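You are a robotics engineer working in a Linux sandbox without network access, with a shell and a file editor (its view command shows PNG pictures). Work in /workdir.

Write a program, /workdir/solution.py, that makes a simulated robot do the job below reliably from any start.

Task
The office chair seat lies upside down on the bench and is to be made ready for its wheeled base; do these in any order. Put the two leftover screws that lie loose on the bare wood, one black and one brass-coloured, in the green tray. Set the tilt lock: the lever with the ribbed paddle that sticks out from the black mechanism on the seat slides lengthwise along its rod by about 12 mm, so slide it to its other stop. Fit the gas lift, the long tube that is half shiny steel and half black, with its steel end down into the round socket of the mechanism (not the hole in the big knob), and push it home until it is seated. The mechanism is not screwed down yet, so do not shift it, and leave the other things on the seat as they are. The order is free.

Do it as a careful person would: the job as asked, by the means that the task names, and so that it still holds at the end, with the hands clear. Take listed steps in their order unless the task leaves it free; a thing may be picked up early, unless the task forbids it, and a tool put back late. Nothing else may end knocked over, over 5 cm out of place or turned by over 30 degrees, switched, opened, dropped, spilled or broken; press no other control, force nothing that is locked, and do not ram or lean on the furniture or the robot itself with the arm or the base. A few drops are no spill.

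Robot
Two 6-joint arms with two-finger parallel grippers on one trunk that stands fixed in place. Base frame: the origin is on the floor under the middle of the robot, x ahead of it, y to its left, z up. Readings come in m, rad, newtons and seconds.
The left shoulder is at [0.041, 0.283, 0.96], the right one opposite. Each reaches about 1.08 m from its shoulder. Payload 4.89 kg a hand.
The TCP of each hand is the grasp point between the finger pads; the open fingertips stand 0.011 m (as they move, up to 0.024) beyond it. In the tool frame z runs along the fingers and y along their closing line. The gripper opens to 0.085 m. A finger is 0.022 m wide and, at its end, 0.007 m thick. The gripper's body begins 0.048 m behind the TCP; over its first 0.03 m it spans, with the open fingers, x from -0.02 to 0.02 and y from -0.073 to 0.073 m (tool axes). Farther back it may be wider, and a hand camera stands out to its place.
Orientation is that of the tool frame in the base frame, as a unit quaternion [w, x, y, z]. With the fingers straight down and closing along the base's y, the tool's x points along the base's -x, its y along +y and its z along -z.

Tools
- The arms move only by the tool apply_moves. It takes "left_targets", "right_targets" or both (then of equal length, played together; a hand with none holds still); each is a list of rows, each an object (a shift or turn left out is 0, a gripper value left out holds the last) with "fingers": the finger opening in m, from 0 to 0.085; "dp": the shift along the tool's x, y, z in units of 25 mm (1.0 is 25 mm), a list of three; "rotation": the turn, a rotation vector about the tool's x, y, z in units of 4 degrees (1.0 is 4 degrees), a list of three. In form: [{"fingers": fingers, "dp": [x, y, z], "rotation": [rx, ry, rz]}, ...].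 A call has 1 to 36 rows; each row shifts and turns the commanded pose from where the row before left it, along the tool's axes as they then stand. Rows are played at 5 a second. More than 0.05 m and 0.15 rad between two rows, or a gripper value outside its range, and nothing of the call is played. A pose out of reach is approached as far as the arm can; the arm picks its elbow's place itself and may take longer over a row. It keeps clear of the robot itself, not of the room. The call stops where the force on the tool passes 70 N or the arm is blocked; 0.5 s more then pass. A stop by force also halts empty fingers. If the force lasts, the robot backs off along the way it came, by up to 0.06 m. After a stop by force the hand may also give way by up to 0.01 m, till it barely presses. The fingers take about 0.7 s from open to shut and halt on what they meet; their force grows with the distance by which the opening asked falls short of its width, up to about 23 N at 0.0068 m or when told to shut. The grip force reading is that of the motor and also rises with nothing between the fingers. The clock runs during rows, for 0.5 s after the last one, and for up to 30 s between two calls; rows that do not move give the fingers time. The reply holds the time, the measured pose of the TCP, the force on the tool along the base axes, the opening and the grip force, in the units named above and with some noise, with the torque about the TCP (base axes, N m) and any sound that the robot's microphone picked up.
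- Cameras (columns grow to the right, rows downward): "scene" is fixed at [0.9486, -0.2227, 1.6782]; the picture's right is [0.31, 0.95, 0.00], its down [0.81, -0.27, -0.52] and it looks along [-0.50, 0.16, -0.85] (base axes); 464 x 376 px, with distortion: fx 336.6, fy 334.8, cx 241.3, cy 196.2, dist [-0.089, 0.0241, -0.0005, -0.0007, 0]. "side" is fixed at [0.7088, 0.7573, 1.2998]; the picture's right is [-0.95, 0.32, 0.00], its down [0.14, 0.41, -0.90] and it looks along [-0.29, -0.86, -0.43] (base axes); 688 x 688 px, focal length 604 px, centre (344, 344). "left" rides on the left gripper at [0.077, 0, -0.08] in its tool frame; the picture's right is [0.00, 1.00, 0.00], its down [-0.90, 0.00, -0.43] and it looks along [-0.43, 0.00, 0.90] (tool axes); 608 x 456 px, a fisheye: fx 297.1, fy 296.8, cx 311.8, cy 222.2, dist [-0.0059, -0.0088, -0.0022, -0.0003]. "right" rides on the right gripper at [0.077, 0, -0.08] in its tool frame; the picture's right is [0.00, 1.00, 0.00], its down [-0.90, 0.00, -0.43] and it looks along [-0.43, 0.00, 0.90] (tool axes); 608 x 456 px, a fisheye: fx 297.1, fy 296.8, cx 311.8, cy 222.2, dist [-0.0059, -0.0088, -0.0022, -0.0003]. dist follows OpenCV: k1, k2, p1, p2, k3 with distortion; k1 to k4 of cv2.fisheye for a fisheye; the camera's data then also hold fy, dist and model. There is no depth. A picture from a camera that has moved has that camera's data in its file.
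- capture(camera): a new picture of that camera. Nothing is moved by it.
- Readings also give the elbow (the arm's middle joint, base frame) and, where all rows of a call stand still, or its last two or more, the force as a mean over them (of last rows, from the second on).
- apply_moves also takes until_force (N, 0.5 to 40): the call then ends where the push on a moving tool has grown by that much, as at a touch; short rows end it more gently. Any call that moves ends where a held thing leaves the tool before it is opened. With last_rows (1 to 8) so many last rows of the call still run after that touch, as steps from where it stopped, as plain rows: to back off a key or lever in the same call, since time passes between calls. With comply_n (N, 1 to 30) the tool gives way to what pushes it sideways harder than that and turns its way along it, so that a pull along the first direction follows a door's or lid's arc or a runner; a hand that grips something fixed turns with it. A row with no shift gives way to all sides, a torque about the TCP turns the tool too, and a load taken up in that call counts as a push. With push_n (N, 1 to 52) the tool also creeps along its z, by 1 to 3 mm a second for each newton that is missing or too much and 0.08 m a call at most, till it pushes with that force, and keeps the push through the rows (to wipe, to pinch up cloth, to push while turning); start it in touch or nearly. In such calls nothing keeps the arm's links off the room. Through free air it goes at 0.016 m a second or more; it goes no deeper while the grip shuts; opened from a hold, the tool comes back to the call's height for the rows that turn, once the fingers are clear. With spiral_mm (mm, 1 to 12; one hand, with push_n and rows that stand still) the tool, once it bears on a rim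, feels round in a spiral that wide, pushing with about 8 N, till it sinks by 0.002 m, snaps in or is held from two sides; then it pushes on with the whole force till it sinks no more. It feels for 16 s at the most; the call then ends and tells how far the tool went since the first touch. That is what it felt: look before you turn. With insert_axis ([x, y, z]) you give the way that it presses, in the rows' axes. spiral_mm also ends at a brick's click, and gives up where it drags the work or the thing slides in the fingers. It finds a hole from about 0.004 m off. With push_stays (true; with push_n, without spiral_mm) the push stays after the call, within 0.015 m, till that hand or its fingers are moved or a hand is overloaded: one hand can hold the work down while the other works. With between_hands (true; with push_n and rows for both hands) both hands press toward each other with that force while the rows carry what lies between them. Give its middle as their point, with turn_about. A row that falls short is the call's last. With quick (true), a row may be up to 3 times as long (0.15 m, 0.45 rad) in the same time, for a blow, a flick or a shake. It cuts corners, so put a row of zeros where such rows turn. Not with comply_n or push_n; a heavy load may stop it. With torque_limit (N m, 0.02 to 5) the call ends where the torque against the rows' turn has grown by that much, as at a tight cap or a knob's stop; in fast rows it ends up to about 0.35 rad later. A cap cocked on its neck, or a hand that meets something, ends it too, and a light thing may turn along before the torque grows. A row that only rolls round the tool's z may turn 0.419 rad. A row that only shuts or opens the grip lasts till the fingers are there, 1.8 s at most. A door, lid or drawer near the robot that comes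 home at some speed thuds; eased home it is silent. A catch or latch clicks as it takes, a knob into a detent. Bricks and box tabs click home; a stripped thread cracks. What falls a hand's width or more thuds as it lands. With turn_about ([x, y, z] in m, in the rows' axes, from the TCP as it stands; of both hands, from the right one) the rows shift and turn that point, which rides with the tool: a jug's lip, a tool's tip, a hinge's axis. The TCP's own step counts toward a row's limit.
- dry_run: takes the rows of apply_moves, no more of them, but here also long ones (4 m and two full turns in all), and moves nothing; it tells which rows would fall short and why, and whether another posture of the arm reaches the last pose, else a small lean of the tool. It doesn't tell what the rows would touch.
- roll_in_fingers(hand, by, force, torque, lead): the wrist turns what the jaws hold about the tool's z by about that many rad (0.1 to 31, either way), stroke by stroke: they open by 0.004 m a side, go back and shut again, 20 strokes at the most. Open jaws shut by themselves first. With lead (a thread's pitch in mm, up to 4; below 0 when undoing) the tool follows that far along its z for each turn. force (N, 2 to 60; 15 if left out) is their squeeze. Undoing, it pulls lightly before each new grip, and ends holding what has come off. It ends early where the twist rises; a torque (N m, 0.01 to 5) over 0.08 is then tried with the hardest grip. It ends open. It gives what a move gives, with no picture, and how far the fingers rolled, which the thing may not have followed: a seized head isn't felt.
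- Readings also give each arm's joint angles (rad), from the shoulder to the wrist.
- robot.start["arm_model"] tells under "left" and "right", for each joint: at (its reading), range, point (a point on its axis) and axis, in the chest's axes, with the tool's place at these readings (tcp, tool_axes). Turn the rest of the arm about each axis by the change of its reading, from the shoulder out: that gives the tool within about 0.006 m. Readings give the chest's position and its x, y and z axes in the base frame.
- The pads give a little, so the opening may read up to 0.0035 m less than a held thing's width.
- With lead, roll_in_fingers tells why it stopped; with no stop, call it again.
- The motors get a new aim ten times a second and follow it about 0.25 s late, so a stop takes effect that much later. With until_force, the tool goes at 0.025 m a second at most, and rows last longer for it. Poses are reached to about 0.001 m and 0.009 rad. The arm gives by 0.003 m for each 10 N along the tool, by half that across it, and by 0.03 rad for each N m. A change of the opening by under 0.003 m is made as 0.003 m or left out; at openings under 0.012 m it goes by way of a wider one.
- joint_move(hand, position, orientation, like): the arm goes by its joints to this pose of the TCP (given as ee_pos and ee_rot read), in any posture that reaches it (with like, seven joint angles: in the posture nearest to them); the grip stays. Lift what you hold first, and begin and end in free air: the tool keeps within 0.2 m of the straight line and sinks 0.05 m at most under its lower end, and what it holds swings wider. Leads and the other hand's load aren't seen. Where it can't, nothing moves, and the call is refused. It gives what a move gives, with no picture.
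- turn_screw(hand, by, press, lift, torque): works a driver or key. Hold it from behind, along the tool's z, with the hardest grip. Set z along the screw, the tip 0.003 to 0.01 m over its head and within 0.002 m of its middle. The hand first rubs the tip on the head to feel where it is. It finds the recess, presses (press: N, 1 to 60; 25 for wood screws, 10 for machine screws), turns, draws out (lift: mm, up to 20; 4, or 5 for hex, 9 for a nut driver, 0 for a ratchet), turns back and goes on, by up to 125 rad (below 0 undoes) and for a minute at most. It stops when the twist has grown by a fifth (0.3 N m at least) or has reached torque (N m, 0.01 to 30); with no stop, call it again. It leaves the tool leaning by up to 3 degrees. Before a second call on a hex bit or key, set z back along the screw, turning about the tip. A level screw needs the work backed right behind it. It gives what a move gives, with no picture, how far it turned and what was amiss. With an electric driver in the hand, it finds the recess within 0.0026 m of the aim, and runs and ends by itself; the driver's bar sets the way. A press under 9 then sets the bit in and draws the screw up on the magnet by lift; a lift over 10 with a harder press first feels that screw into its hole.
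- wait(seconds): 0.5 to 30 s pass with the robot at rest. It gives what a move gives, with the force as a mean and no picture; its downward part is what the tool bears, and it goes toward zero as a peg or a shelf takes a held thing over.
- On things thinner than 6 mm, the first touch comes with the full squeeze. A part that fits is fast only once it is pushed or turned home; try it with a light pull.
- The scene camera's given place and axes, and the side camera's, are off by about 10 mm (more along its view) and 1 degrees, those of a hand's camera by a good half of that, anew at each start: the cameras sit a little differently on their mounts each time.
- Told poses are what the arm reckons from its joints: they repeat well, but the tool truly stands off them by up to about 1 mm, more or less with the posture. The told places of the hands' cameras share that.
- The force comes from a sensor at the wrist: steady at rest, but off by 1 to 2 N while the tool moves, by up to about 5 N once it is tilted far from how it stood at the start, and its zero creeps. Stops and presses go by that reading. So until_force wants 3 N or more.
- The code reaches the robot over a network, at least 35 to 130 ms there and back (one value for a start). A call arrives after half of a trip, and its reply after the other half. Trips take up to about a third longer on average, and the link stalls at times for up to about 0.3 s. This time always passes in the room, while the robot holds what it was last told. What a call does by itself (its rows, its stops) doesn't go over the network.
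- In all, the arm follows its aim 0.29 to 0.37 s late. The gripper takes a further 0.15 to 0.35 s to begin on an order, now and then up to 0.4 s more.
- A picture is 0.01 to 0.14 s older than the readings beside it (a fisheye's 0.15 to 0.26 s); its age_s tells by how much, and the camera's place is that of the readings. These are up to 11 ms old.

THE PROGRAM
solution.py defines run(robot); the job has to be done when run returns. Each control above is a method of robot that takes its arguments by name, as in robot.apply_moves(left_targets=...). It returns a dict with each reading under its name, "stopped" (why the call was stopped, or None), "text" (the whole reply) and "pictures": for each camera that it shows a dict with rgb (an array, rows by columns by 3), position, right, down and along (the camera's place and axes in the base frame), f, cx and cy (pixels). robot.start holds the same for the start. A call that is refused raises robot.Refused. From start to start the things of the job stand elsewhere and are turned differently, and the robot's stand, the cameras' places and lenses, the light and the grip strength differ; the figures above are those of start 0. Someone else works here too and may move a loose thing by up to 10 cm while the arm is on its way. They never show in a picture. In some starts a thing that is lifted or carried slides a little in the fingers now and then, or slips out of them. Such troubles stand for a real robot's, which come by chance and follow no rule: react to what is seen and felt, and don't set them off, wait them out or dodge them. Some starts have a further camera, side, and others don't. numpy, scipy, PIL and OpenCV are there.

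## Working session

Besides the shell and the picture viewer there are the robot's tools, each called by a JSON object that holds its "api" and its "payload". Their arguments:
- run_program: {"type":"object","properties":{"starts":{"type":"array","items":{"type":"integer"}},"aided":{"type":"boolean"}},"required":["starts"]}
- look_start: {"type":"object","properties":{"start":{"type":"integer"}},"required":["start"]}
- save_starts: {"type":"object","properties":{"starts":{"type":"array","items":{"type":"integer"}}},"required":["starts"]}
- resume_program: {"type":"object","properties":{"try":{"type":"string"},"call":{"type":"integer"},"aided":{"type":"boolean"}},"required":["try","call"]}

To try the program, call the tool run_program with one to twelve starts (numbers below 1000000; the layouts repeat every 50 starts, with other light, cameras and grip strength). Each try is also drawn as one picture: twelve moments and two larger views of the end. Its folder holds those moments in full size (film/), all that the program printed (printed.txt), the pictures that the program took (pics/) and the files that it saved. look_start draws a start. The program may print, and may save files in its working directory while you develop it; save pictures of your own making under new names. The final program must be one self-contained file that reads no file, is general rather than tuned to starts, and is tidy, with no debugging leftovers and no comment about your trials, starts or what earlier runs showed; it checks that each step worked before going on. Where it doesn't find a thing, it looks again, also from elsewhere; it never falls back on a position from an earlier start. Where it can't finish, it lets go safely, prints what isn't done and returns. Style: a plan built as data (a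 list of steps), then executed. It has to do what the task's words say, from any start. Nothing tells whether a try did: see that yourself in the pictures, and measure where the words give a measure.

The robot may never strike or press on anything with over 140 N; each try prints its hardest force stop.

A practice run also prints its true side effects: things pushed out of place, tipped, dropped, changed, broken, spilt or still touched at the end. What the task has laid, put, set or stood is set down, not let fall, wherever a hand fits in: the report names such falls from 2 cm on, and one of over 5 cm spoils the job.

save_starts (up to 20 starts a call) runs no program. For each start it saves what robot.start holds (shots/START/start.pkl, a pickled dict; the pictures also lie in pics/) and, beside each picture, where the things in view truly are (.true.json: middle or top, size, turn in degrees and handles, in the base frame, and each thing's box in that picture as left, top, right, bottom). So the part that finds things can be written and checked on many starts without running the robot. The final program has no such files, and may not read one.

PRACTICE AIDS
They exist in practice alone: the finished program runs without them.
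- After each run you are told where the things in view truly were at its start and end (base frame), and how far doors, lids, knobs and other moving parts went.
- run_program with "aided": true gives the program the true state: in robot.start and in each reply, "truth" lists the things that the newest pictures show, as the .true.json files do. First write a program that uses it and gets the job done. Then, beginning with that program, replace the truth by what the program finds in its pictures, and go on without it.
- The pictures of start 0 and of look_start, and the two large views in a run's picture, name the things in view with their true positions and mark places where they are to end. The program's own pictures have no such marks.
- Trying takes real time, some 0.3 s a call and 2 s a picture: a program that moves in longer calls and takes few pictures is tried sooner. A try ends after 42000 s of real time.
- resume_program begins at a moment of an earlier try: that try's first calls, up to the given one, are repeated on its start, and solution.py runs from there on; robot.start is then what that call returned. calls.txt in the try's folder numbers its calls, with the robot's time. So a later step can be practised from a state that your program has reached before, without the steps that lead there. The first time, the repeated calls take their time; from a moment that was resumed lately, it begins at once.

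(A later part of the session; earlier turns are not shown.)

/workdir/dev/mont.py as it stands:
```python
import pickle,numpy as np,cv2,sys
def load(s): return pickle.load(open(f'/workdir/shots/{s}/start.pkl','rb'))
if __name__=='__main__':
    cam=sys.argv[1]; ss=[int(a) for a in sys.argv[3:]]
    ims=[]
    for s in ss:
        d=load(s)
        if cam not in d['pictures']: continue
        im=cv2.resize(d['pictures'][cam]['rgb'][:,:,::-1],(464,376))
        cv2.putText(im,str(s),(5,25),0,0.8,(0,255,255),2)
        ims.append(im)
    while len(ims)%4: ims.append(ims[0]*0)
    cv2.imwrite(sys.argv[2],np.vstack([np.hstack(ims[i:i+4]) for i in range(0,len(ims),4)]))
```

View /workdir/v/a.png

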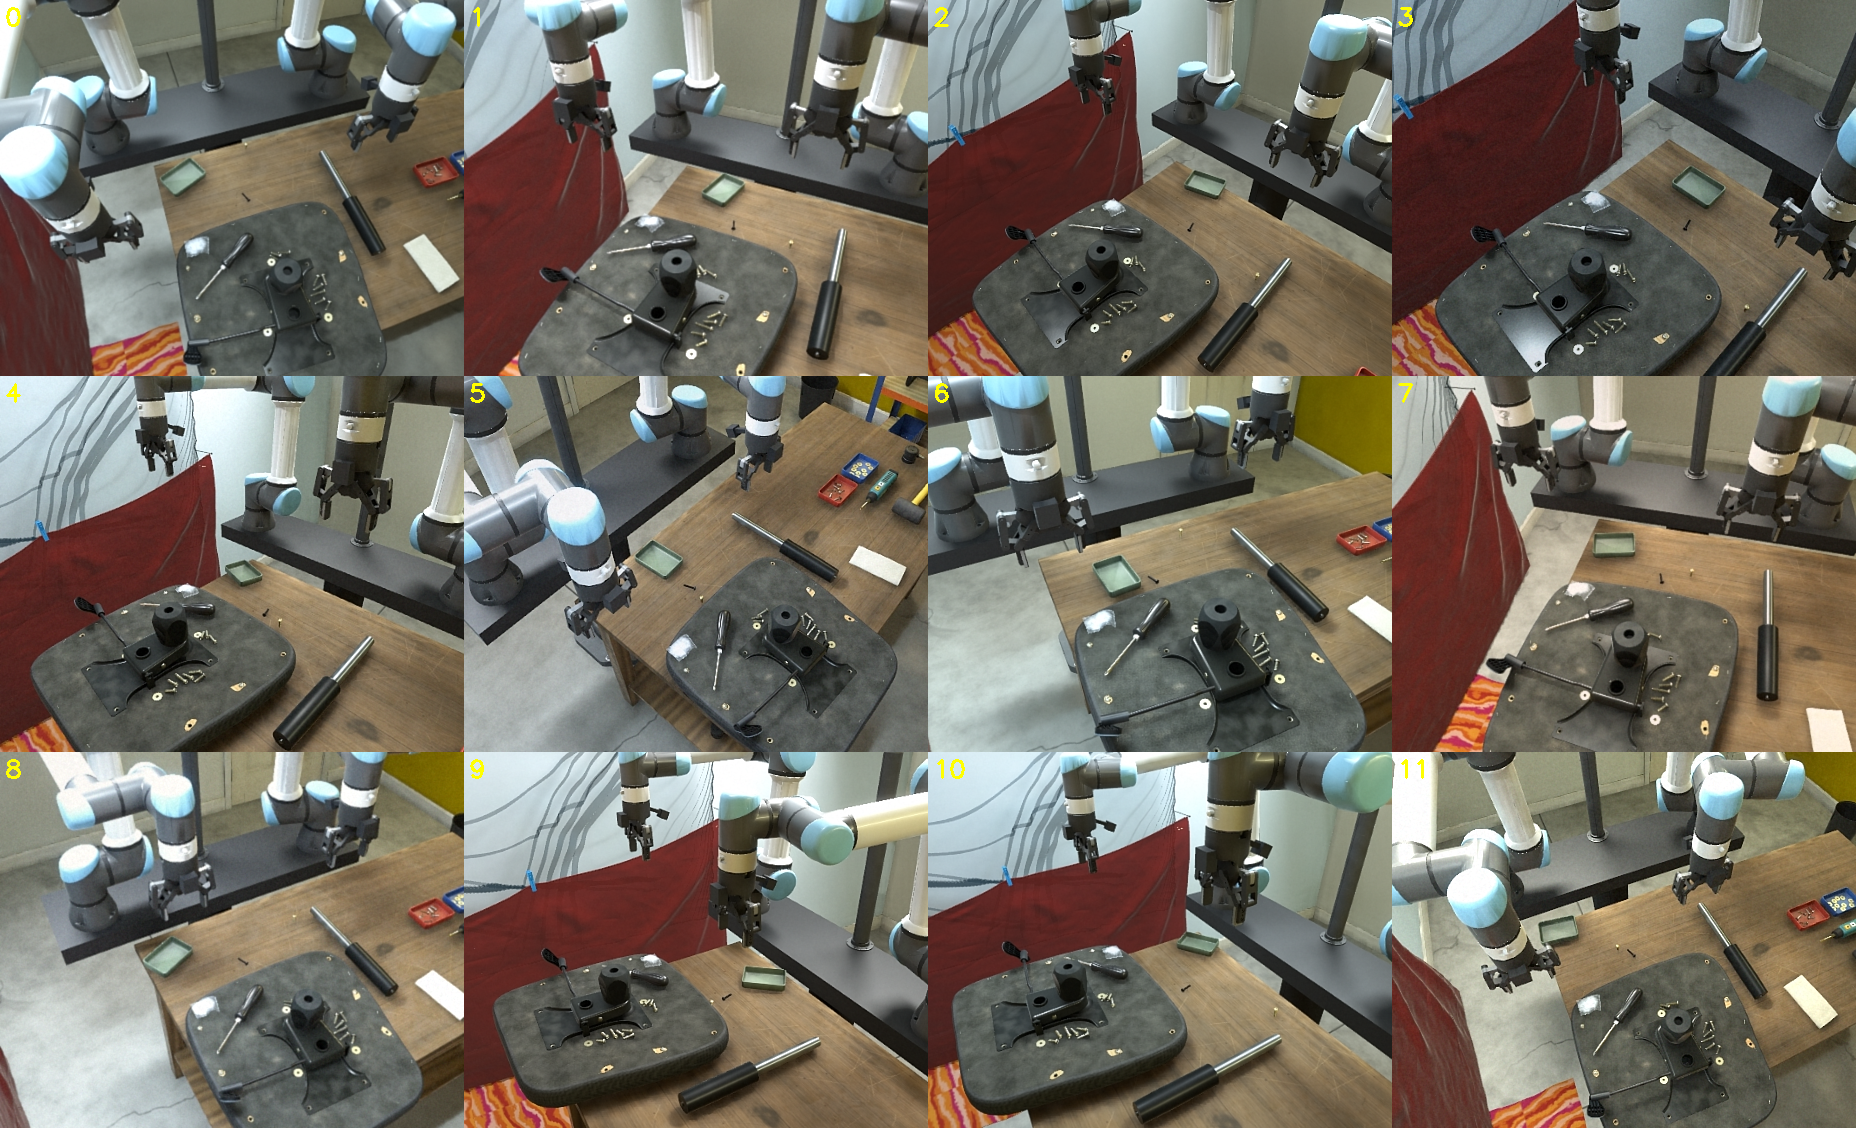

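```bash
cd /workdir; python3 dev/mont.py side v/a.png 0 1 2 3 4 5 6 7 8 9 10 11;python3 dev/mont.py left v/b.png 0 1 2 3 4 5 6 7 8 9 10 11; python3 - <<'E'
import sys; sys.path.insert(0,'/workdir/dev')
from mont import *
import json,glob
A={}
for s in range(35):
    d=load(s)
    for f in glob.glob(f'/workdir/shots/{s}/pics/*.true.json'):
        T=json.load(open(f))['things']
        h=[t for t in T if t['name']=='tilt housing']
        for t in T:
            A.setdefault(t['name'],[]).append((s,t))
for n,l in A.items():
    t=dict(l[0][1]); t.pop('box',None)
    print(len(set(a for a,_ in l)),l[0][0],t)
for s in range(35):
    d=load(s); print(s,d['left_ee_pos'],d['left_ee_rot'],d['right_ee_pos'],d['right_ee_rot'],d['pictures']['left']['f'],d['pictures']['left']['cx'],d['pictures']['left']['dist'])
E
```

```text
35 0 {'name': 'extra long blackened cross-head screw', 'centre': [0.415, -0.035, 0.754], 'size': [0.012, 0.012, 0.039], 'yaw': -90.0, 'tilt': 85, 'foot_top_z': [0.745, 0.763]}
35 0 {'name': 'green parts tray', 'centre': [0.28, -0.208, 0.762], 'size': [0.13, 0.09, 0.025], 'yaw': -65.0, 'tilt': 0, 'foot_top_z': [0.75, 0.775]}
35 0 {'name': 'brass-coloured cross-head screw', 'centre': [0.221, 0.031, 0.764], 'size': [0.012, 0.012, 0.029], 'yaw': 9.0, 'tilt': 0, 'foot_top_z': [0.75, 0.779]}
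35 0 {'name': 'tilt housing', 'centre': [0.782, -0.053, 0.856], 'moves': 'turns', 'axis': [0.06, 1.0, 0.0], 'pivot': [0.8, -0.052, 0.853], 'now': -0.0, 'shut_open': [0.0, 14.0]}
35 0 {'name': 'cross-head screw', 'centre': [0.615, -0.265, 0.815], 'size': [0.012, 0.012, 0.029], 'yaw': -90.0, 'tilt': 0, 'foot_top_z': [0.8, 0.829]}
16 0 {'name': 'height lever', 'centre': [0.824, -0.265, 0.87], 'handles': [[0.841, -0.299, 0.896]], 'moves': 'turns', 'axis': [0.08, 1.0, -0.03], 'pivot': [0.817, -0.259, 0.865], 'now': -0.0, 'shut_open': [0.0, 25.0]}
34 0 {'name': 'scrap of clear wrapping film', 'centre': [0.566, -0.225, 0.83], 'corners': [[0.594, -0.201, 0.825], [0.546, -0.188, 0.825], [0.536, -0.257, 0.825], [0.585, -0.259, 0.825]], 'top_z': 0.841, 'own_corners': [[0.546, -0.188, 0.825], [0.536, -0.257, 0.825], [0.585, -0.259, 0.825], [0.594, -0.201, 0.825]], 'lies_open': 0.87}
9 0 {'name': 'left front armrest thread', 'centre': [0.575, 0.15, 0.79], 'moves': 'slides', 'axis': [0.0, 0.0, 1.0], 'now': -0.0, 'shut_open': [0.0, 0.0]}
26 0 {'name': 'gas lift sleeve', 'centre': [0.629, 0.266, 0.775], 'moves': 'turns', 'axis': [1.0, 0.0, 0.0], 'pivot': [0.661, 0.266, 0.775], 'now': 0.0, 'shut_open': [0.0, 360.0]}
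32 0 {'name': 'gas lift', 'centre': [0.485, 0.266, 0.775], 'size': [0.028, 0.028, 0.29], 'yaw': 90.0, 'tilt': 90, 'foot_top_z': [0.759, 0.791]}
8 0 {'name': 'sliding end of the gas lift', 'centre': [0.68, 0.266, 0.775], 'moves': 'slides', 'axis': [-1.0, 0.0, 0.0], 'now': 0.0005, 'shut_open': [0.0, 0.085]}
27 0 {'name': 'black screwdriver', 'centre': [0.643, -0.17, 0.838], 'size': [0.036, 0.032, 0.222], 'yaw': -147.0, 'tilt': 88, 'foot_top_z': [0.818, 0.858], 'handles': [[0.608, -0.117, 0.84]]}
31 0 {'name': 'long cross-head screw', 'centre': [0.656, -0.008, 0.829], 'size': [0.012, 0.012, 0.034], 'yaw': -37.0, 'tilt': 84, 'foot_top_z': [0.82, 0.838]}
33 1 {'name': 'tilt tension knob', 'centre': [0.74, -0.047, 0.911], 'handles': [[0.74, -0.047, 0.927]], 'moves': 'turns', 'axis': [0.0, 0.0, -1.0], 'pivot': [0.74, -0.047, 0.915], 'now': 360.0, 'shut_open': [0.0, 1080.0]}
22 2 {'name': 'washer', 'centre': [0.769, -0.049, 0.826], 'size': [0.02, 0.018, 0.001], 'yaw': -90.0, 'tilt': 0, 'foot_top_z': [0.825, 0.826]}
7 4 {'name': 'gas lift release pin', 'centre': [0.386, 0.266, 0.775], 'moves': 'slides', 'axis': [1.0, 0.0, 0.0], 'now': -0.0, 'shut_open': [0.0, 0.007]}
0 [0.5687, 0.2126, 1.1079] [0.0, 0.0, 1.0, 0.0] [0.6409, -0.3814, 1.0975] [0.001, 0.0, 1.0, -0.001] 297.1 311.8 [-0.0059 -0.0088 -0.0022 -0.0003]
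1 [0.5373, 0.16, 1.129] [0.0, 0.0, 1.0, 0.0] [0.6123, -0.3209, 1.0864] [0.0, 0.0, 1.0, 0.0] 297.1 311.8 [-0.0059 -0.0088 -0.0022 -0.0003]
2 [0.5162, 0.2188, 1.1396] [0.0, 0.0, 1.0, 0.0] [0.6057, -0.3138, 1.1226] [0.0, 0.0, 1.0, 0.0] 297.1 311.8 [-0.0059 -0.0088 -0.0022 -0.0003]
3 [0.6216, 0.2202, 1.0682] [0.0, 0.0, 1.0, 0.0] [0.603, -0.2802, 1.1404] [0.0, 0.0, 1.0, 0.0] 297.1 311.8 [-0.0059 -0.0088 -0.0022 -0.0003]
4 [0.5218, 0.2053, 1.1498] [0.0, 0.0, 1.0, 0.0] [0.5447, -0.3841, 1.1514] [0.0, 0.0, 1.0, -0.001] 297.1 311.8 [-0.0059 -0.0088 -0.0022 -0.0003]
5 [0.5417, 0.144, 1.1112] [0.0, 0.0, 1.0, 0.0] [0.5903, -0.3876, 1.1465] [0.0, 0.0, 1.0, -0.001] 297.1 311.8 [-0.0059 -0.0088 -0.0022 -0.0003]
6 [0.5448, 0.2411, 1.0887] [-0.001, 0.001, 1.0, 0.001] [0.6413, -0.244, 1.0561] [0.0, 0.001, 1.0, 0.0] 297.1 311.8 [-0.0059 -0.0088 -0.0022 -0.0003]
7 [0.5394, 0.1525, 1.0875] [0.0, 0.0, 1.0, 0.0] [0.4988, -0.33, 1.0967] [-0.001, -0.001, 1.0, 0.0] 297.1 311.8 [-0.0059 -0.0088 -0.0022 -0.0003]
8 [0.5481, 0.1178, 1.1475] [0.0, 0.0, 1.0, 0.0] [0.488, -0.2754, 1.1037] [0.001, 0.0, 1.0, 0.0] 297.1 311.8 [-0.0059 -0.0088 -0.0022 -0.0003]
9 [0.5355, 0.1657, 1.0967] [0.0, 0.0, 1.0, 0.0] [0.5311, -0.3307, 1.1281] [0.0, 0.0, 1.0, 0.0] 297.1 311.8 [-0.0059 -0.0088 -0.0022 -0.0003]
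10 [0.5431, 0.139, 1.1403] [0.0, 0.0, 1.0, 0.0] [0.6213, -0.3869, 1.0761] [0.0, 0.0, 1.0, -0.001] 297.1 311.8 [-0.0059 -0.0088 -0.0022 -0.0003]
11 [0.5568, 0.0652, 1.0833] [0.0, 0.001, 1.0, 0.0] [0.6195, -0.3778, 1.0819] [0.0, 0.0, 1.0, -0.002] 297.1 311.8 [-0.0059 -0.0088 -0.0022 -0.0003]
12 [0.6061, 0.1807, 1.0657] [0.001, 0.004, 1.0, 0.003] [0.6352, -0.2479, 1.0854] [0.001, 0.0, 1.0, 0.0] 297.1 311.8 [-0.0059 -0.0088 -0.0022 -0.0003]
13 [0.5453, 0.1286, 1.0556] [-0.001, 0.0, 1.0, 0.001] [0.605, -0.2838, 1.1226] [0.0, 0.0, 1.0, 0.0] 297.1 311.8 [-0.0059 -0.0088 -0.0022 -0.0003]
14 [0.6031, 0.157, 1.0852] [0.001, 0.001, 1.0, 0.0] [0.5301, -0.3035, 1.1135] [0.0, 0.0, 1.0, 0.0] 297.1 311.8 [-0.0059 -0.0088 -0.0022 -0.0003]
15 [0.5306, 0.1801, 1.1328] [0.0, 0.0, 1.0, 0.0] [0.5208, -0.3146, 1.0547] [0.0, -0.001, 1.0, 0.0] 297.1 311.8 [-0.0059 -0.0088 -0.0022 -0.0003]
16 [0.6035, 0.1505, 1.0883] [0.0, 0.0, 1.0, 0.0] [0.526, -0.3684, 1.1125] [0.0, 0.0, 1.0, 0.0] 297.1 311.8 [-0.0059 -0.0088 -0.0022 -0.0003]
17 [0.5225, 0.2031, 1.1154] [0.0, 0.0, 1.0, 0.0] [0.5746, -0.2962, 1.1463] [0.001, 0.0, 1.0, 0.001] 297.1 311.8 [-0.0059 -0.0088 -0.0022 -0.0003]
18 [0.5328, 0.1731, 1.0607] [-0.001, -0.001, 1.0, -0.001] [0.5453, -0.3113, 1.0934] [0.0, 0.001, 1.0, 0.001] 297.1 311.8 [-0.0059 -0.0088 -0.0022 -0.0003]
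19 [0.5367, 0.162, 1.0644] [0.001, 0.0, 1.0, 0.0] [0.6002, -0.3909, 1.147] [0.0, 0.0, 1.0, -0.001] 297.1 311.8 [-0.0059 -0.0088 -0.0022 -0.0003]
20 [0.5485, 0.1151, 1.1277] [0.0, 0.0, 1.0, 0.0] [0.5614, -0.3977, 1.0587] [0.0, 0.0, 1.0, -0.001] 297.1 311.8 [-0.0059 -0.0088 -0.0022 -0.0003]
21 [0.534, 0.1701, 1.0923] [0.0, 0.0, 1.0, 0.0] [0.6097, -0.3432, 1.085] [0.001, 0.0, 1.0, 0.0] 297.1 311.8 [-0.0059 -0.0088 -0.0022 -0.0003]
22 [0.6106, 0.1989, 1.0457] [0.0, 0.0, 1.0, 0.0] [0.5573, -0.2927, 1.1107] [-0.001, 0.0, 1.0, 0.0] 297.1 311.8 [-0.0059 -0.0088 -0.0022 -0.0003]
23 [0.5739, 0.1738, 1.0707] [0.0, 0.001, 1.0, 0.0] [0.5153, -0.2194, 1.1294] [0.001, 0.0, 1.0, 0.001] 297.1 311.8 [-0.0059 -0.0088 -0.0022 -0.0003]
24 [0.6074, 0.1915, 1.0932] [0.0, 0.001, 1.0, 0.0] [0.575, -0.3154, 1.1098] [0.001, 0.002, 1.0, 0.001] 297.1 311.8 [-0.0059 -0.0088 -0.0022 -0.0003]
25 [0.541, 0.147, 1.1461] [0.0, 0.0, 1.0, 0.0] [0.5691, -0.2304, 1.0693] [0.001, 0.002, 1.0, -0.001] 297.1 311.8 [-0.0059 -0.0088 -0.0022 -0.0003]
26 [0.5443, 0.1329, 1.1002] [0.0, 0.0, 1.0, 0.001] [0.6113, -0.3753, 1.0785] [0.001, 0.0, 1.0, -0.001] 297.1 311.8 [-0.0059 -0.0088 -0.0022 -0.0003]
27 [0.5439, 0.1351, 1.1021] [0.0, 0.0, 1.0, 0.0] [0.4825, -0.2846, 1.1294] [0.001, 0.0, 1.0, 0.001] 297.1 311.8 [-0.0059 -0.0088 -0.0022 -0.0003]
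28 [0.5529, 0.0915, 1.1052] [0.0, 0.0, 1.0, 0.001] [0.5517, -0.366, 1.1043] [0.0, 0.0, 1.0, 0.0] 297.1 311.8 [-0.0059 -0.0088 -0.0022 -0.0003]
29 [0.5149, 0.2218, 1.0485] [0.0, 0.0, 1.0, 0.0] [0.5231, -0.2021, 1.1284] [0.0, 0.001, 1.0, 0.0] 297.1 311.8 [-0.0059 -0.0088 -0.0022 -0.0003]
30 [0.5392, 0.1537, 1.1406] [0.0, 0.0, 1.0, 0.0] [0.6201, -0.365, 1.1297] [0.001, 0.0, 1.0, -0.002] 297.1 311.8 [-0.0059 -0.0088 -0.0022 -0.0003]
31 [0.5481, 0.1187, 1.1019] [0.0, 0.0, 1.0, 0.0] [0.5789, -0.3071, 1.1043] [0.001, 0.0, 1.0, 0.0] 297.1 311.8 [-0.0059 -0.0088 -0.0022 -0.0003]
32 [0.5283, 0.1876, 1.0711] [0.0, 0.0, 1.0, 0.0] [0.4652, -0.3137, 1.1485] [0.0, 0.0, 1.0, 0.001] 297.1 311.8 [-0.0059 -0.0088 -0.0022 -0.0003]
33 [0.658, 0.2275, 1.0476] [-0.001, 0.0, 1.0, 0.0] [0.6692, -0.3344, 1.0583] [0.0, 0.0, 1.0, 0.0] 297.1 311.8 [-0.0059 -0.0088 -0.0022 -0.0003]
34 [0.5447, 0.1319, 1.11] [0.0, 0.0, 1.0, -0.001] [0.6114, -0.3809, 1.061] [0.0, 0.0, 1.0, -0.001] 297.1 311.8 [-0.0059 -0.0088 -0.0022 -0.0003]
```

View /workdir/v/a.png

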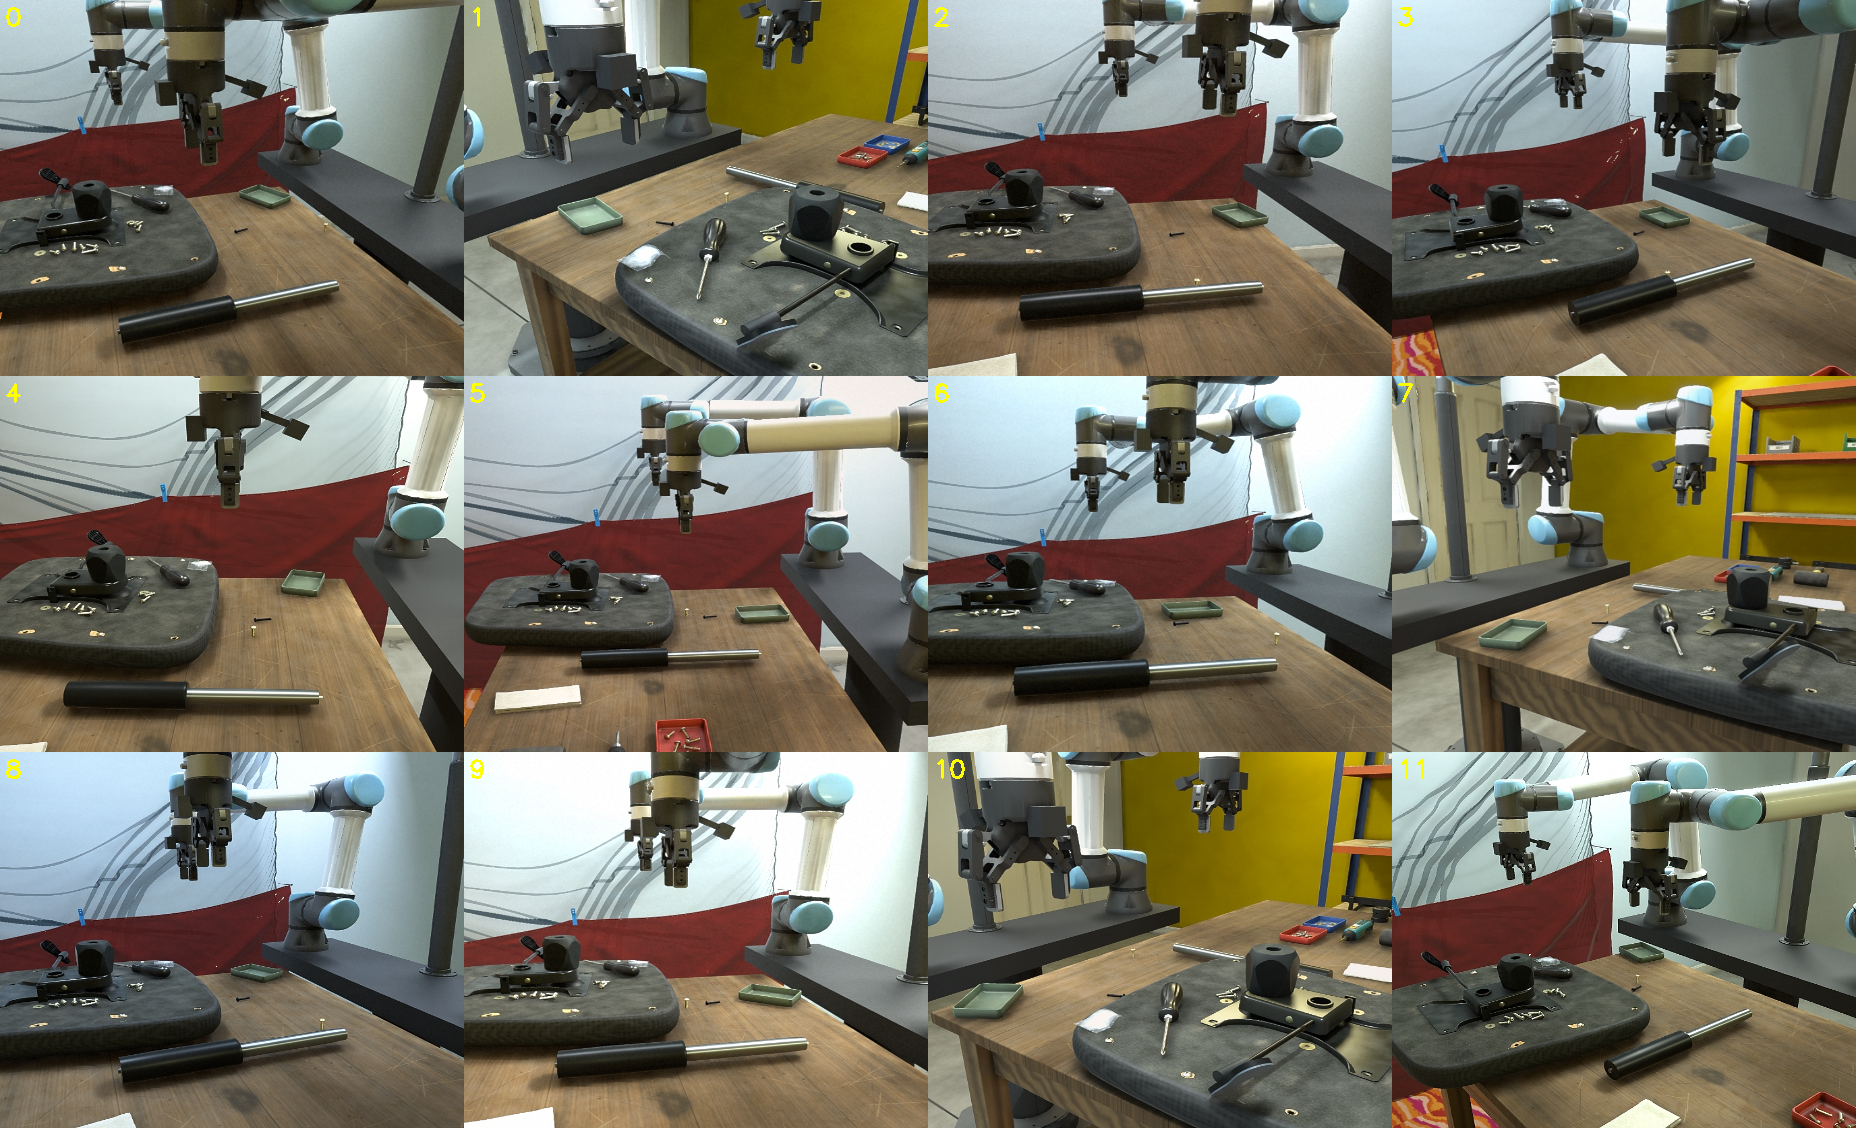

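View /workdir/v/b.png

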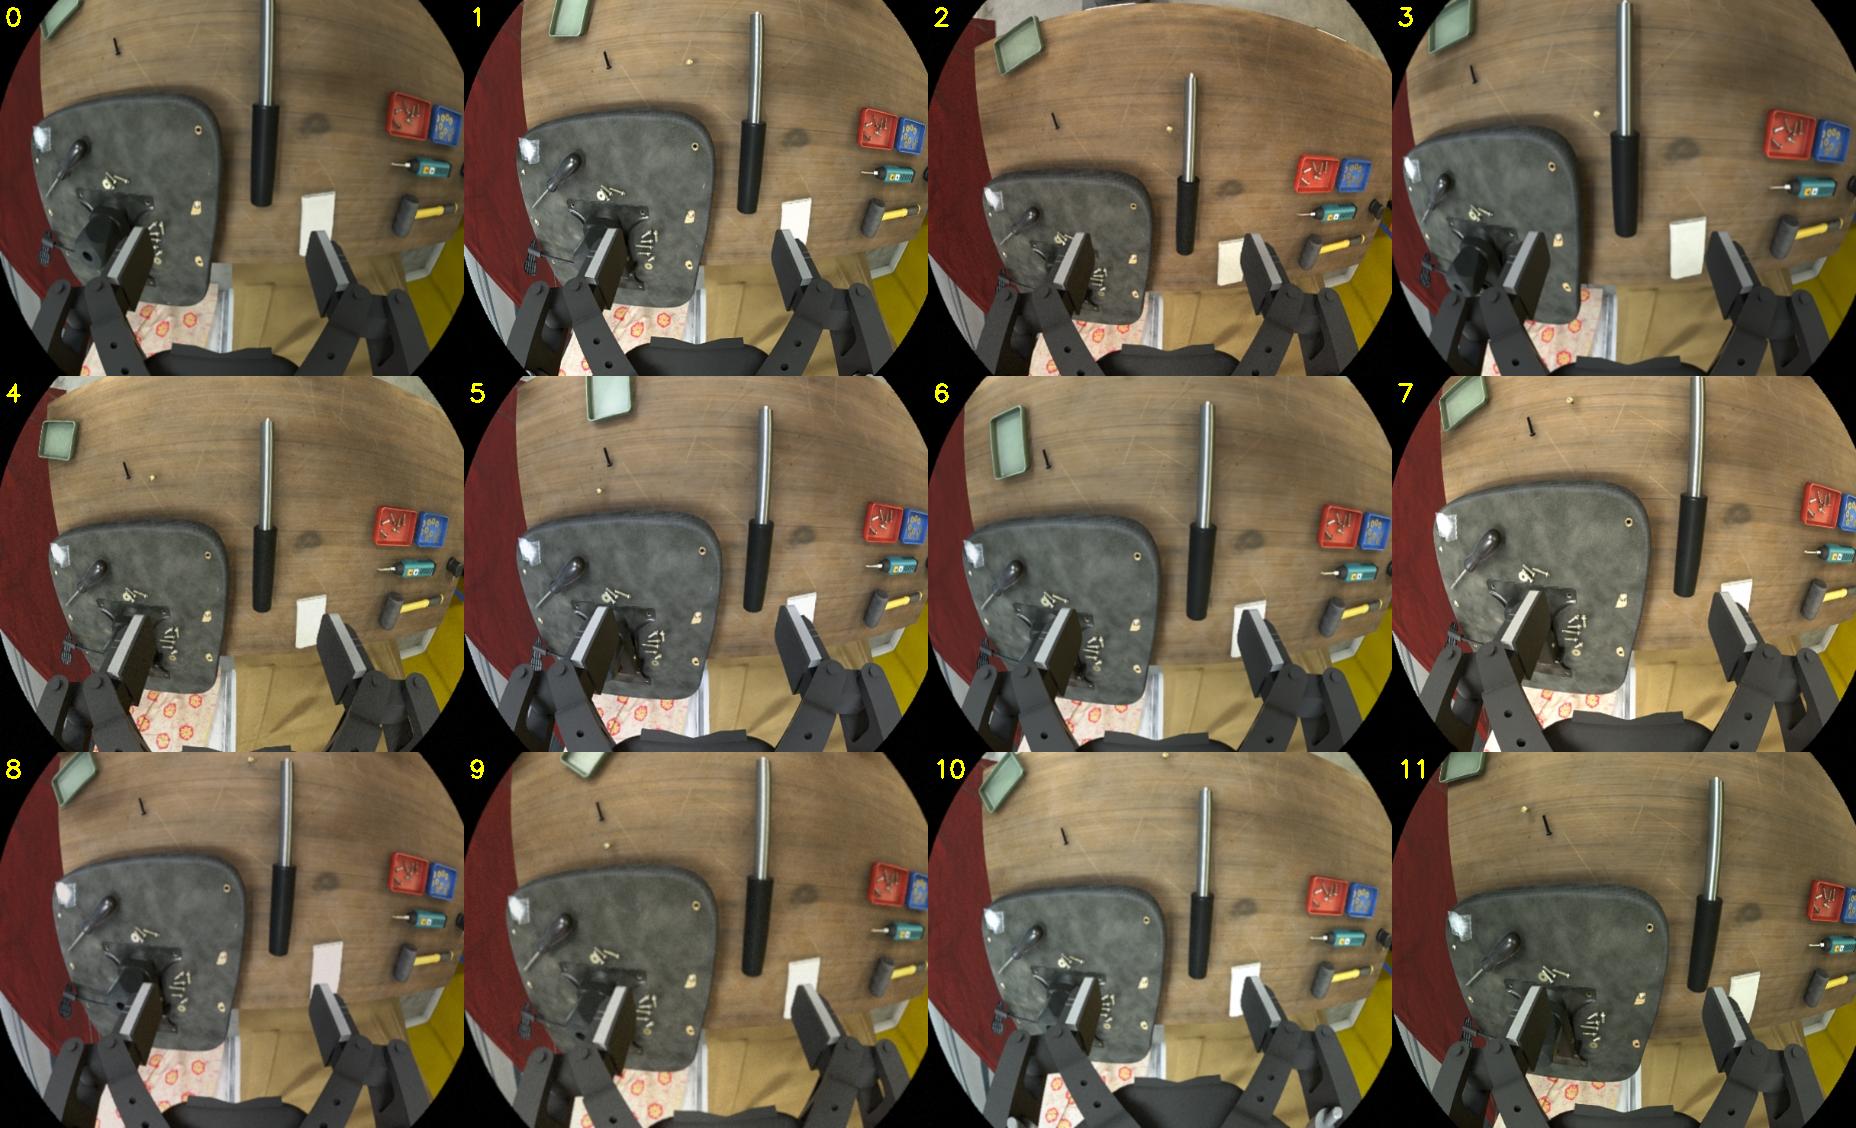

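```bash
cd /workdir; cat > dev/explib.py <<'E'
import numpy as np, pickle, time
from scipy.spatial.transform import Rotation as Rot
DOWN=np.diag([-1.,1,-1])
def Rz(a): return Rot.from_euler('z',a,degrees=True).as_matrix()
def Ry(a): return Rot.from_euler('y',a,degrees=True).as_matrix()
def Rx(a): return Rot.from_euler('x',a,degrees=True).as_matrix()
class X:
    def __init__(s,robot):
        s.r=robot; s.last=robot.start; s.shots=[]
    def pose(s,h):
        q=s.last[h+'_ee_rot']
        return np.array(s.last[h+'_ee_pos']),Rot.from_quat([q[1],q[2],q[3],q[0]]).as_matrix()
    def rows(s,h,p,R,step=0.04,turn=0.12,fingers=None):
        p0,R0=s.pose(h); p=np.array(p,float)
        R=R0 if R is None else R
        rv=Rot.from_matrix(R0.T@R).as_rotvec()
        n=int(max(1,np.ceil(np.linalg.norm(p-p0)/step),np.ceil(np.linalg.norm(rv)/turn)))
        out=[]
        for i in range(n):
            Ri=R0@Rot.from_rotvec(rv*i/n).as_matrix()
            row={'dp':list(Ri.T@(p-p0)/n/0.025),'rotation':list(np.degrees(rv)/n/4)}
            if fingers is not None: row['fingers']=fingers
            out.append(row)
        return out
    def do(s,h,rows,**k):
        s.last=s.r.apply_moves(**{h+'_targets':rows},**k); return s.last
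    def go(s,h,p,R=None,step=0.04,turn=0.12,fingers=None,hold=2,quiet=False,**k):
        rows=s.rows(h,p,R,step,turn,fingers)+[{}]*hold
        for i in range(0,len(rows),36):
            s.do(h,rows[i:i+36],**k)
            if s.last['stopped']: break
        pp,RR=s.pose(h)
        if not quiet: print('go',h,np.round(p,4),'err',np.round((pp-p)*1000,1),'rot',None if R is None else round(np.degrees(Rot.from_matrix(RR.T@R).magnitude()),2),'F',s.last[h+'_force'],'w',s.last[h+'_grip_width'],'t',s.last['time'],s.last['stopped'],list(s.last.get('pictures',{})))
    def shot(s,cam,name=''):
        r=s.r.capture(camera=cam)
        s.shots.append((name,cam,r))
        return r
    def view(s,h,target,dist,yaw=0,lean=0,name=''):
        R=Rz(yaw)@DOWN@Ry(lean)
        along=R@np.array([-0.43,0,0.903])
        cam=np.array(target)-along*dist
        s.go(h,cam-R@np.array([0.077,0,-0.08]),R)
        return s.shot(h,name)
    def save(s):
        pickle.dump(s.shots,open('shots.pkl','wb'))
E
cat dev/explib.py > solution.py; cat >> solution.py <<'E'
def run(robot):
    x=X(robot)
    print([k for k in dir(robot) if not k.startswith('_')])
    x.go('left',[0.5,0.3,1.1],DOWN)
    print(x.last['text']); print(list(x.last))
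    r=x.shot('left'); print(r['text']); print(list(r))
    print(robot.dry_run(right_targets=x.rows('right',[0.8,-0.05,1.05],DOWN)))
    S=[0.81,-0.053,0.87]
    x.view('right',S,0.3,0,25,'top')
    x.view('right',S,0.22,0,25,'top')
    x.view('right',S,0.2,60,10,'top')
    x.view('right',[0.83,-0.27,0.88],0.2,60,10,'lev')
    x.view('right',[0.83,-0.27,0.88],0.2,0,25,'lev')
    x.view('right',[0.83,-0.27,0.88],0.2,0,-15,'lev')
    x.view('right',[0.83,-0.27,0.88],0.2,90,-25,'lev')
    x.go('right',[0.6,-0.35,1.1],DOWN)
    x.view('left',[0.38,0.05,0.75],0.4,0,25,'bench')
    x.view('left',[0.38,0.05,0.75],0.4,-60,25,'bench')
    x.view('left',[0.33,0.0,0.75],0.2,-90,0,'bench')
    x.save()
E
```

```text
(no output)
```

{"api": "run_program", "payload": {"starts": [0], "aided": true}}

```text
start 0: the program ran to its end; ended at 31 s after 24 calls; force stops 0; side effects: none; picture: runs/003_start0/film.png
truly, at the start (base frame, m): extra long blackened cross-head screw middle [0.415, -0.035, 0.754], turned -90.0 degrees; green parts tray middle [0.28, -0.208, 0.762], turned -65.0 degrees; brass-coloured cross-head screw middle [0.221, 0.031, 0.764], turned 9.0 degrees; tilt housing middle [0.782, -0.053, 0.856], turned to -0.0 degrees (shut 0.0, open 14.0); cross-head screw middle [0.615, -0.265, 0.815], turned -90.0 degrees; height lever middle [0.824, -0.265, 0.87], turned to -0.0 degrees (shut 0.0, open 25.0); scrap of clear wrapping film middle [0.566, -0.225, 0.83], its own corners [[0.546, -0.188, 0.825], [0.536, -0.257, 0.825], [0.585, -0.259, 0.825], [0.594, -0.201, 0.825]], 87% lying open; cross-head screw middle [0.749, -0.274, 0.815], turned -90.0 degrees; left front armrest thread middle [0.575, 0.15, 0.79], slid to -0.0 (shut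 0.0, open 0.0); cross-head screw middle [0.708, 0.14, 0.815], turned -90.0 degrees; gas lift sleeve middle [0.629, 0.266, 0.775], turned to 0.0 degrees (shut 0.0, open 360.0); gas lift middle [0.485, 0.266, 0.775], turned 90.0 degrees; sliding end of the gas lift middle [0.68, 0.266, 0.775], slid to 0.0005 (shut 0.0, open 0.085); black screwdriver middle [0.643, -0.17, 0.838], turned -147.0 degrees; long cross-head screw middle [0.656, -0.008, 0.829], turned -37.0 degrees; cross-head screw middle [0.759, 0.063, 0.829], turned 62.0 degrees
truly, at the end (base frame, m): extra long blackened cross-head screw middle [0.415, -0.035, 0.754], turned -90.0 degrees; green parts tray middle [0.28, -0.208, 0.762], turned -65.0 degrees; brass-coloured cross-head screw middle [0.221, 0.031, 0.764], turned 9.0 degrees; tilt housing middle [0.782, -0.053, 0.856], turned to -0.0 degrees (shut 0.0, open 14.0); cross-head screw middle [0.615, -0.265, 0.815], turned -90.0 degrees; scrap of clear wrapping film middle [0.566, -0.225, 0.83], its own corners [[0.546, -0.188, 0.825], [0.536, -0.257, 0.825], [0.585, -0.259, 0.825], [0.594, -0.201, 0.825]], 87% lying open; gas lift middle [0.485, 0.266, 0.775], turned 90.0 degrees; black screwdriver middle [0.643, -0.17, 0.838], turned -147.0 degrees; long cross-head screw middle [0.656, -0.008, 0.829], turned -37.0 degrees; cross-head screw middle [0.654, -0.031, 0.829], turned -62.0 degrees; cross-head screw middle [0.749, -0.274, 0.815], turned -90.0 degrees; height lever middle [0.824, -0.265, 0.87], turned to -0.0 degrees (shut 0.0, open 25.0); cross-head screw middle [0.665, -0.037, 0.829], turned -78.0 degrees; washer middle [0.669, -0.049, 0.826], turned -90.0 degrees; tilt tension knob middle [0.74, -0.047, 0.911], turned to 360.0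 degrees (shut 0.0, open 1080.0); cross-head screw middle [0.708, 0.14, 0.815], turned -90.0 degrees
truly, parts that move: tilt housing turns from 0 (shut) to 14 (open) degrees: -0 at the start, -0 to -0 on the way, -0 at the end; height lever turns from 0 (shut) to 25 (open) degrees: -0 at the start, -0 to -0 on the way, -0 at the end; left front armrest thread slides from 0 (shut) to 0 (open) mm: -0 at the start, -0 to -0 on the way, -0 at the end; gas lift sleeve turns from 0 (shut) to 360 (open) degrees: 0 at the start, 0 to 0 on the way, 0 at the end; sliding end of the gas lift slides from 0 (shut) to 85 (open) mm: 0.5 at the start, 0.5 to 0.5 on the way, 0.5 at the end; tilt tension knob turns from 0 (shut) to 1080 (open) degrees: 360 at the start, 360 to 360 on the way, 360 at the end; tilt lock slide of the height lever slides from 0 (shut) to 12 (open) mm: 0 at the start, 0 to 0 on the way, 0 at the end; right rear armrest thread slides from 0 (shut) to 0 (open) mm: -0 at the start, -0 to -0 on the way, -0 at the end
e': 'gas lift', 'centre': [0.485, 0.266, 0.775], 'size': [0.028, 0.028, 0.29], 'yaw': 90.0, 'tilt': 90, 'foot_top_z': [0.759, 0.791]}, {'name': 'gas lift sleeve', 'centre': [0.629, 0.266, 0.775], 'moves': 'turns', 'axis': [1.0, 0.0, 0.0], 'pivot': [0.661, 0.266, 0.775], 'now': 0.0, 'shut_open': [0.0, 360.0]}, {'name': 'left front armrest thread', 'centre': [0.575, 0.15, 0.79], 'moves': 'slides', 'axis': [0.0, 0.0, 1.0], 'now': -0.0, 'shut_open': [0.0, 0.0]}, {'name': 'black screwdriver', 'centre': [0.643, -0.17, 0.838], 'size': [0.036, 0.032, 0.222], 'yaw': -147.0, 'tilt': 88, 'foot_top_z': [0.818, 0.858], 'handles': [[0.608, -0.117, 0.84]]}, {'name': 'sliding end of the gas lift', 'centre': [0.68, 0.266, 0.775], 'moves': 'slides', 'axis': [-1.0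, 0.0, 0.0], 'now': 0.0005, 'shut_open': [0.0, 0.085]}, {'name': 'cross-head screw', 'centre': [0.708, 0.14, 0.815], 'size': [0.012, 0.012, 0.029], 'yaw': -90.0, 'tilt': 0, 'foot_top_z': [0.8, 0.829]}, {'name': 'tilt tension knob', 'centre': [0.74, -0.047, 0.911], 'handles': [[0.74, -0.047, 0.927]], 'moves': 'turns', 'axis': [0.0, 0.0, -1.0], 'pivot': [0.74, -0.047, 0.915], 'now': 360.0, 'shut_open': [0.0, 1080.0]}, {'name': 'washer', 'centre': [0.833, -0.121, 0.826], 'size': [0.02, 0.018, 0.001], 'yaw': -90.0, 'tilt': 0, 'foot_top_z': [0.825, 0.826]}], 'pictures': {}}
go right [ 0.8435 -0.053   1.065 ] err [ -64.2 -103.8    9.3] rot 8.1 F [0.3, -0.1, 0.3] w 0.085 t 4.2 None []
go right [ 0.8442 -0.053   0.985 ] err [ -64.1 -101.1   86.3] rot 7.98 F [0.4, 0.1, 0.4] w 0.085 t 5.1 None []
go right [ 0.8143 -0.0455  0.9706] err [-0.2 -0.6  0.1] rot 0.33 F [-0.1, 0.0, -0.1] w 0.085 t 8.1 None []
go right [ 0.8343 -0.2625  0.9806] err [ 0.5 -0.5 -0.2] rot 0.25 F [0.4, 0.8, -0.3] w 0.085 t 10.5 None []
go right [ 0.8644 -0.27    0.975 ] err [-15.7   3.3   2.3] rot 30.62 F [0.2, 0.3, 0.0] w 0.085 t 12.2 None []
go right [ 0.7953 -0.27    0.9748] err [-0.5  0.1  0.3] rot 0.13 F [-0.1, 0.2, -0.3] w 0.085 t 14.9 None []
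go right [ 0.83   -0.3207  0.9674] err [ 0.1  0.4 -0.8] rot 0.15 F [0.0, -0.3, 0.3] w 0.085 t 18.8 None []
go right [ 0.6  -0.35  1.1 ] err [ 0.9 -0.4  1.8] rot 0.26 F [0.6, 0.4, -0.4] w 0.085 t 22.8 None []
go left [0.4127 0.05   1.045 ] err [-0.   0.3 -0.1] rot 0.12 F [-0.6, -0.7, -0.4] w 0.085 t 25.3 None []
go left [0.3964 0.0216 1.045 ] err [0.1 0.2 0.3] rot 0.19 F [-1.0, -0.7, -1.0] w 0.085 t 28.3 None []
go left [0.33   0.009  0.8506] err [0.  0.4 0.6] rot 0.23 F [0.0, -0.5, 0.1] w 0.085 t 30.6 None []
```

```bash
cd /workdir; ls runs/003_start0 runs/003_start0/pics; cut -c1-900 runs/003_start0/printed.txt | head -70; cat runs/003_start0/calls.txt | cut -c1-150 | head -8; cat > dev/show.py <<'E'
import pickle,sys,numpy as np,cv2
sh=pickle.load(open(sys.argv[1]+'/shots.pkl','rb'))
idx=[int(a) for a in sys.argv[3:]] or range(len(sh))
ims=[]
for i in idx:
    n,c,r=sh[i]
    im=r['pictures'][c]['rgb'][:,:,::-1].copy()
    im=cv2.resize(im,(608,456))
    cv2.putText(im,f'{i} {n}',(5,25),0,0.7,(0,255,255),2); ims.append(im)
k=3 if len(ims)>4 else 2
while len(ims)%k: ims.append(ims[0]*0)
cv2.imwrite(sys.argv[2],np.vstack([np.hstack(ims[i:i+k]) for i in range(0,len(ims),k)]))
E
python3 dev/show.py runs/003_start0 v/a.png 2 3 4 5 6 7 8 9 10
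```

```text
runs/003_start0:
calls.txt
film
film.png
pics
printed.txt
shots.pkl
solution.py

runs/003_start0/pics:
000_left.json
000_left.png
000_right.json
000_right.png
000_scene.json
000_scene.png
000_side.json
000_side.png
002_left.json
002_left.png
005_right.json
005_right.png
008_right.json
008_right.png
010_right.json
010_right.png
013_right.json
013_right.png
015_right.json
015_right.png
017_right.json
017_right.png
020_right.json
020_right.png
024_left.json
024_left.png
026_left.json
026_left.png
029_left.json
029_left.png
['Refused', 'start']
go left [0.5 0.3 1.1] err [-0.1  0.3 -0.1] rot 0.0 F [-0.5, -0.7, -0.2] w 0.085 t 1.7 None []
time: 1.7
left_ee_pos: [0.4999, 0.3003, 1.0999]
left_ee_rot: [0.0, 0.0, 1.0, 0.0]
left_force: [-0.5, -0.7, -0.2]
left_mean force: [-0.67, 0.2, -0.39]
left_torque: [0.1, -0.09, 0.01]
left_grip_width: 0.085
left_grasp_force: 0.0
left_joint angles: [-0.033, -0.127, 0.0, 1.799, 1.672, 1.571, -0.033]
left_elbow: [0.006, 0.4112, 1.382]
right_ee_pos: [0.641, -0.3811, 1.0975]
right_ee_rot: [0.001, 0.0, 1.0, -0.001]
right_force: [0.1, 0.1, 0.0]
right_mean force: [0.15, -0.05, -0.07]
right_torque: [0.0, 0.02, 0.01]
right_grip_width: 0.085
right_grasp_force: 0.1
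right_joint angles: [-0.164, 0.18, 0.0, 1.491, 1.672, 1.573, -0.164]
right_elbow: [0.136, -0.426, 1.378]
left joints allow a turn about the tool's z of: [2.967, -2.967]
chest position: [-0.0, -0.0, 0.9599]
chest axes: [[1.0, 0.0, 0.0], [0.0, 1.0, 0.0], [0.0, 0.0, 1.0]]
['stopped', 'text', 'time', 'left_ee_pos', 'left_ee_rot', 'left_force', 'left_mean force', 'left_torque', 'left_grip_width', 'left_grasp_force', 'left_joint angles', 'left_elbow', 'right_ee_pos', 'right_ee_rot', 'right_force', 'right_mean force', 'right_torque', 'right_grip_width', 'right_grasp_force', 'right_joint angles', 'right_elbow', "left joints allow a turn about the tool's z of", 'chest position', 'chest axes', 'truth', 'pictures']
taken
['stopped', 'text', 'taken', 'truth', 'pictures']
{'stopped': None, 'text': 'every row is in reach', 'every row is in reach': '', 'truth': [{'name': 'extra long blackened cross-head screw', 'centre': [0.415, -0.035, 0.754], 'size': [0.012, 0.012, 0.039], 'yaw': -90.0, 'tilt': 85, 'foot_top_z': [0.745, 0.763]}, {'name': 'green parts tray', 'centre': [0.28, -0.208, 0.762], 'size': [0.13, 0.09, 0.025], 'yaw': -65.0, 'tilt': 0, 'foot_top_z': [0.75, 0.775]}, {'name': 'brass-coloured cross-head screw', 'centre': [0.221, 0.031, 0.764], 'size': [0.012, 0.012, 0.029], 'yaw': 9.0, 'tilt': 0, 'foot_top_z': [0.75, 0.779]}, {'name': 'tilt housing', 'centre': [0.782, -0.053, 0.856], 'moves': 'turns', 'axis': [0.06, 1.0, 0.0], 'pivot': [0.8, -0.052, 0.853], 'now': -0.0, 'shut_open': [0.0, 14.0]}, {'name': 'cross-head screw', 'centre': [0.615, -0.265, 0.815], 'size': [0.012, 0.012, 0.029], 'yaw': -90.0, 'tilt': 0, 'foot_top_z': [0.8, 0.829]}, {'name': 
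go right [ 0.8435 -0.053   1.065 ] err [ -64.2 -103.8    9.3] rot 8.1 F [0.3, -0.1, 0.3] w 0.085 t 4.2 None []
go right [ 0.8442 -0.053   0.985 ] err [ -64.1 -101.1   86.3] rot 7.98 F [0.4, 0.1, 0.4] w 0.085 t 5.1 None []
go right [ 0.8143 -0.0455  0.9706] err [-0.2 -0.6  0.1] rot 0.33 F [-0.1, 0.0, -0.1] w 0.085 t 8.1 None []
go right [ 0.8343 -0.2625  0.9806] err [ 0.5 -0.5 -0.2] rot 0.25 F [0.4, 0.8, -0.3] w 0.085 t 10.5 None []
go right [ 0.8644 -0.27    0.975 ] err [-15.7   3.3   2.3] rot 30.62 F [0.2, 0.3, 0.0] w 0.085 t 12.2 None []
go right [ 0.7953 -0.27    0.9748] err [-0.5  0.1  0.3] rot 0.13 F [-0.1, 0.2, -0.3] w 0.085 t 14.9 None []
go right [ 0.83   -0.3207  0.9674] err [ 0.1  0.4 -0.8] rot 0.15 F [0.0, -0.3, 0.3] w 0.085 t 18.8 None []
go right [ 0.6  -0.35  1.1 ] err [ 0.9 -0.4  1.8] rot 0.26 F [0.6, 0.4, -0.4] w 0.085 t 22.8 None []
go left [0.4127 0.05   1.045 ] err [-0.   0.3 -0.1] rot 0.12 F [-0.6, -0.7, -0.4] w 0.085 t 25.3 None []
go left [0.3964 0.0216 1.045 ] err [0.1 0.2 0.3] rot 0.19 F [-1.0, -0.7, -1.0] w 0.085 t 28.3 None []
go left [0.33   0.009  0.8506] err [0.  0.4 0.6] rot 0.23 F [0.0, -0.5, 0.1] w 0.085 t 30.6 None []
1 1.7 s apply_moves
2 1.8 s capture
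3 1.8 s dry_run
4 4.2 s apply_moves
5 4.2 s capture
6 5.1 s apply_moves
7 5.2 s capture
8 8.1 s apply_moves
```

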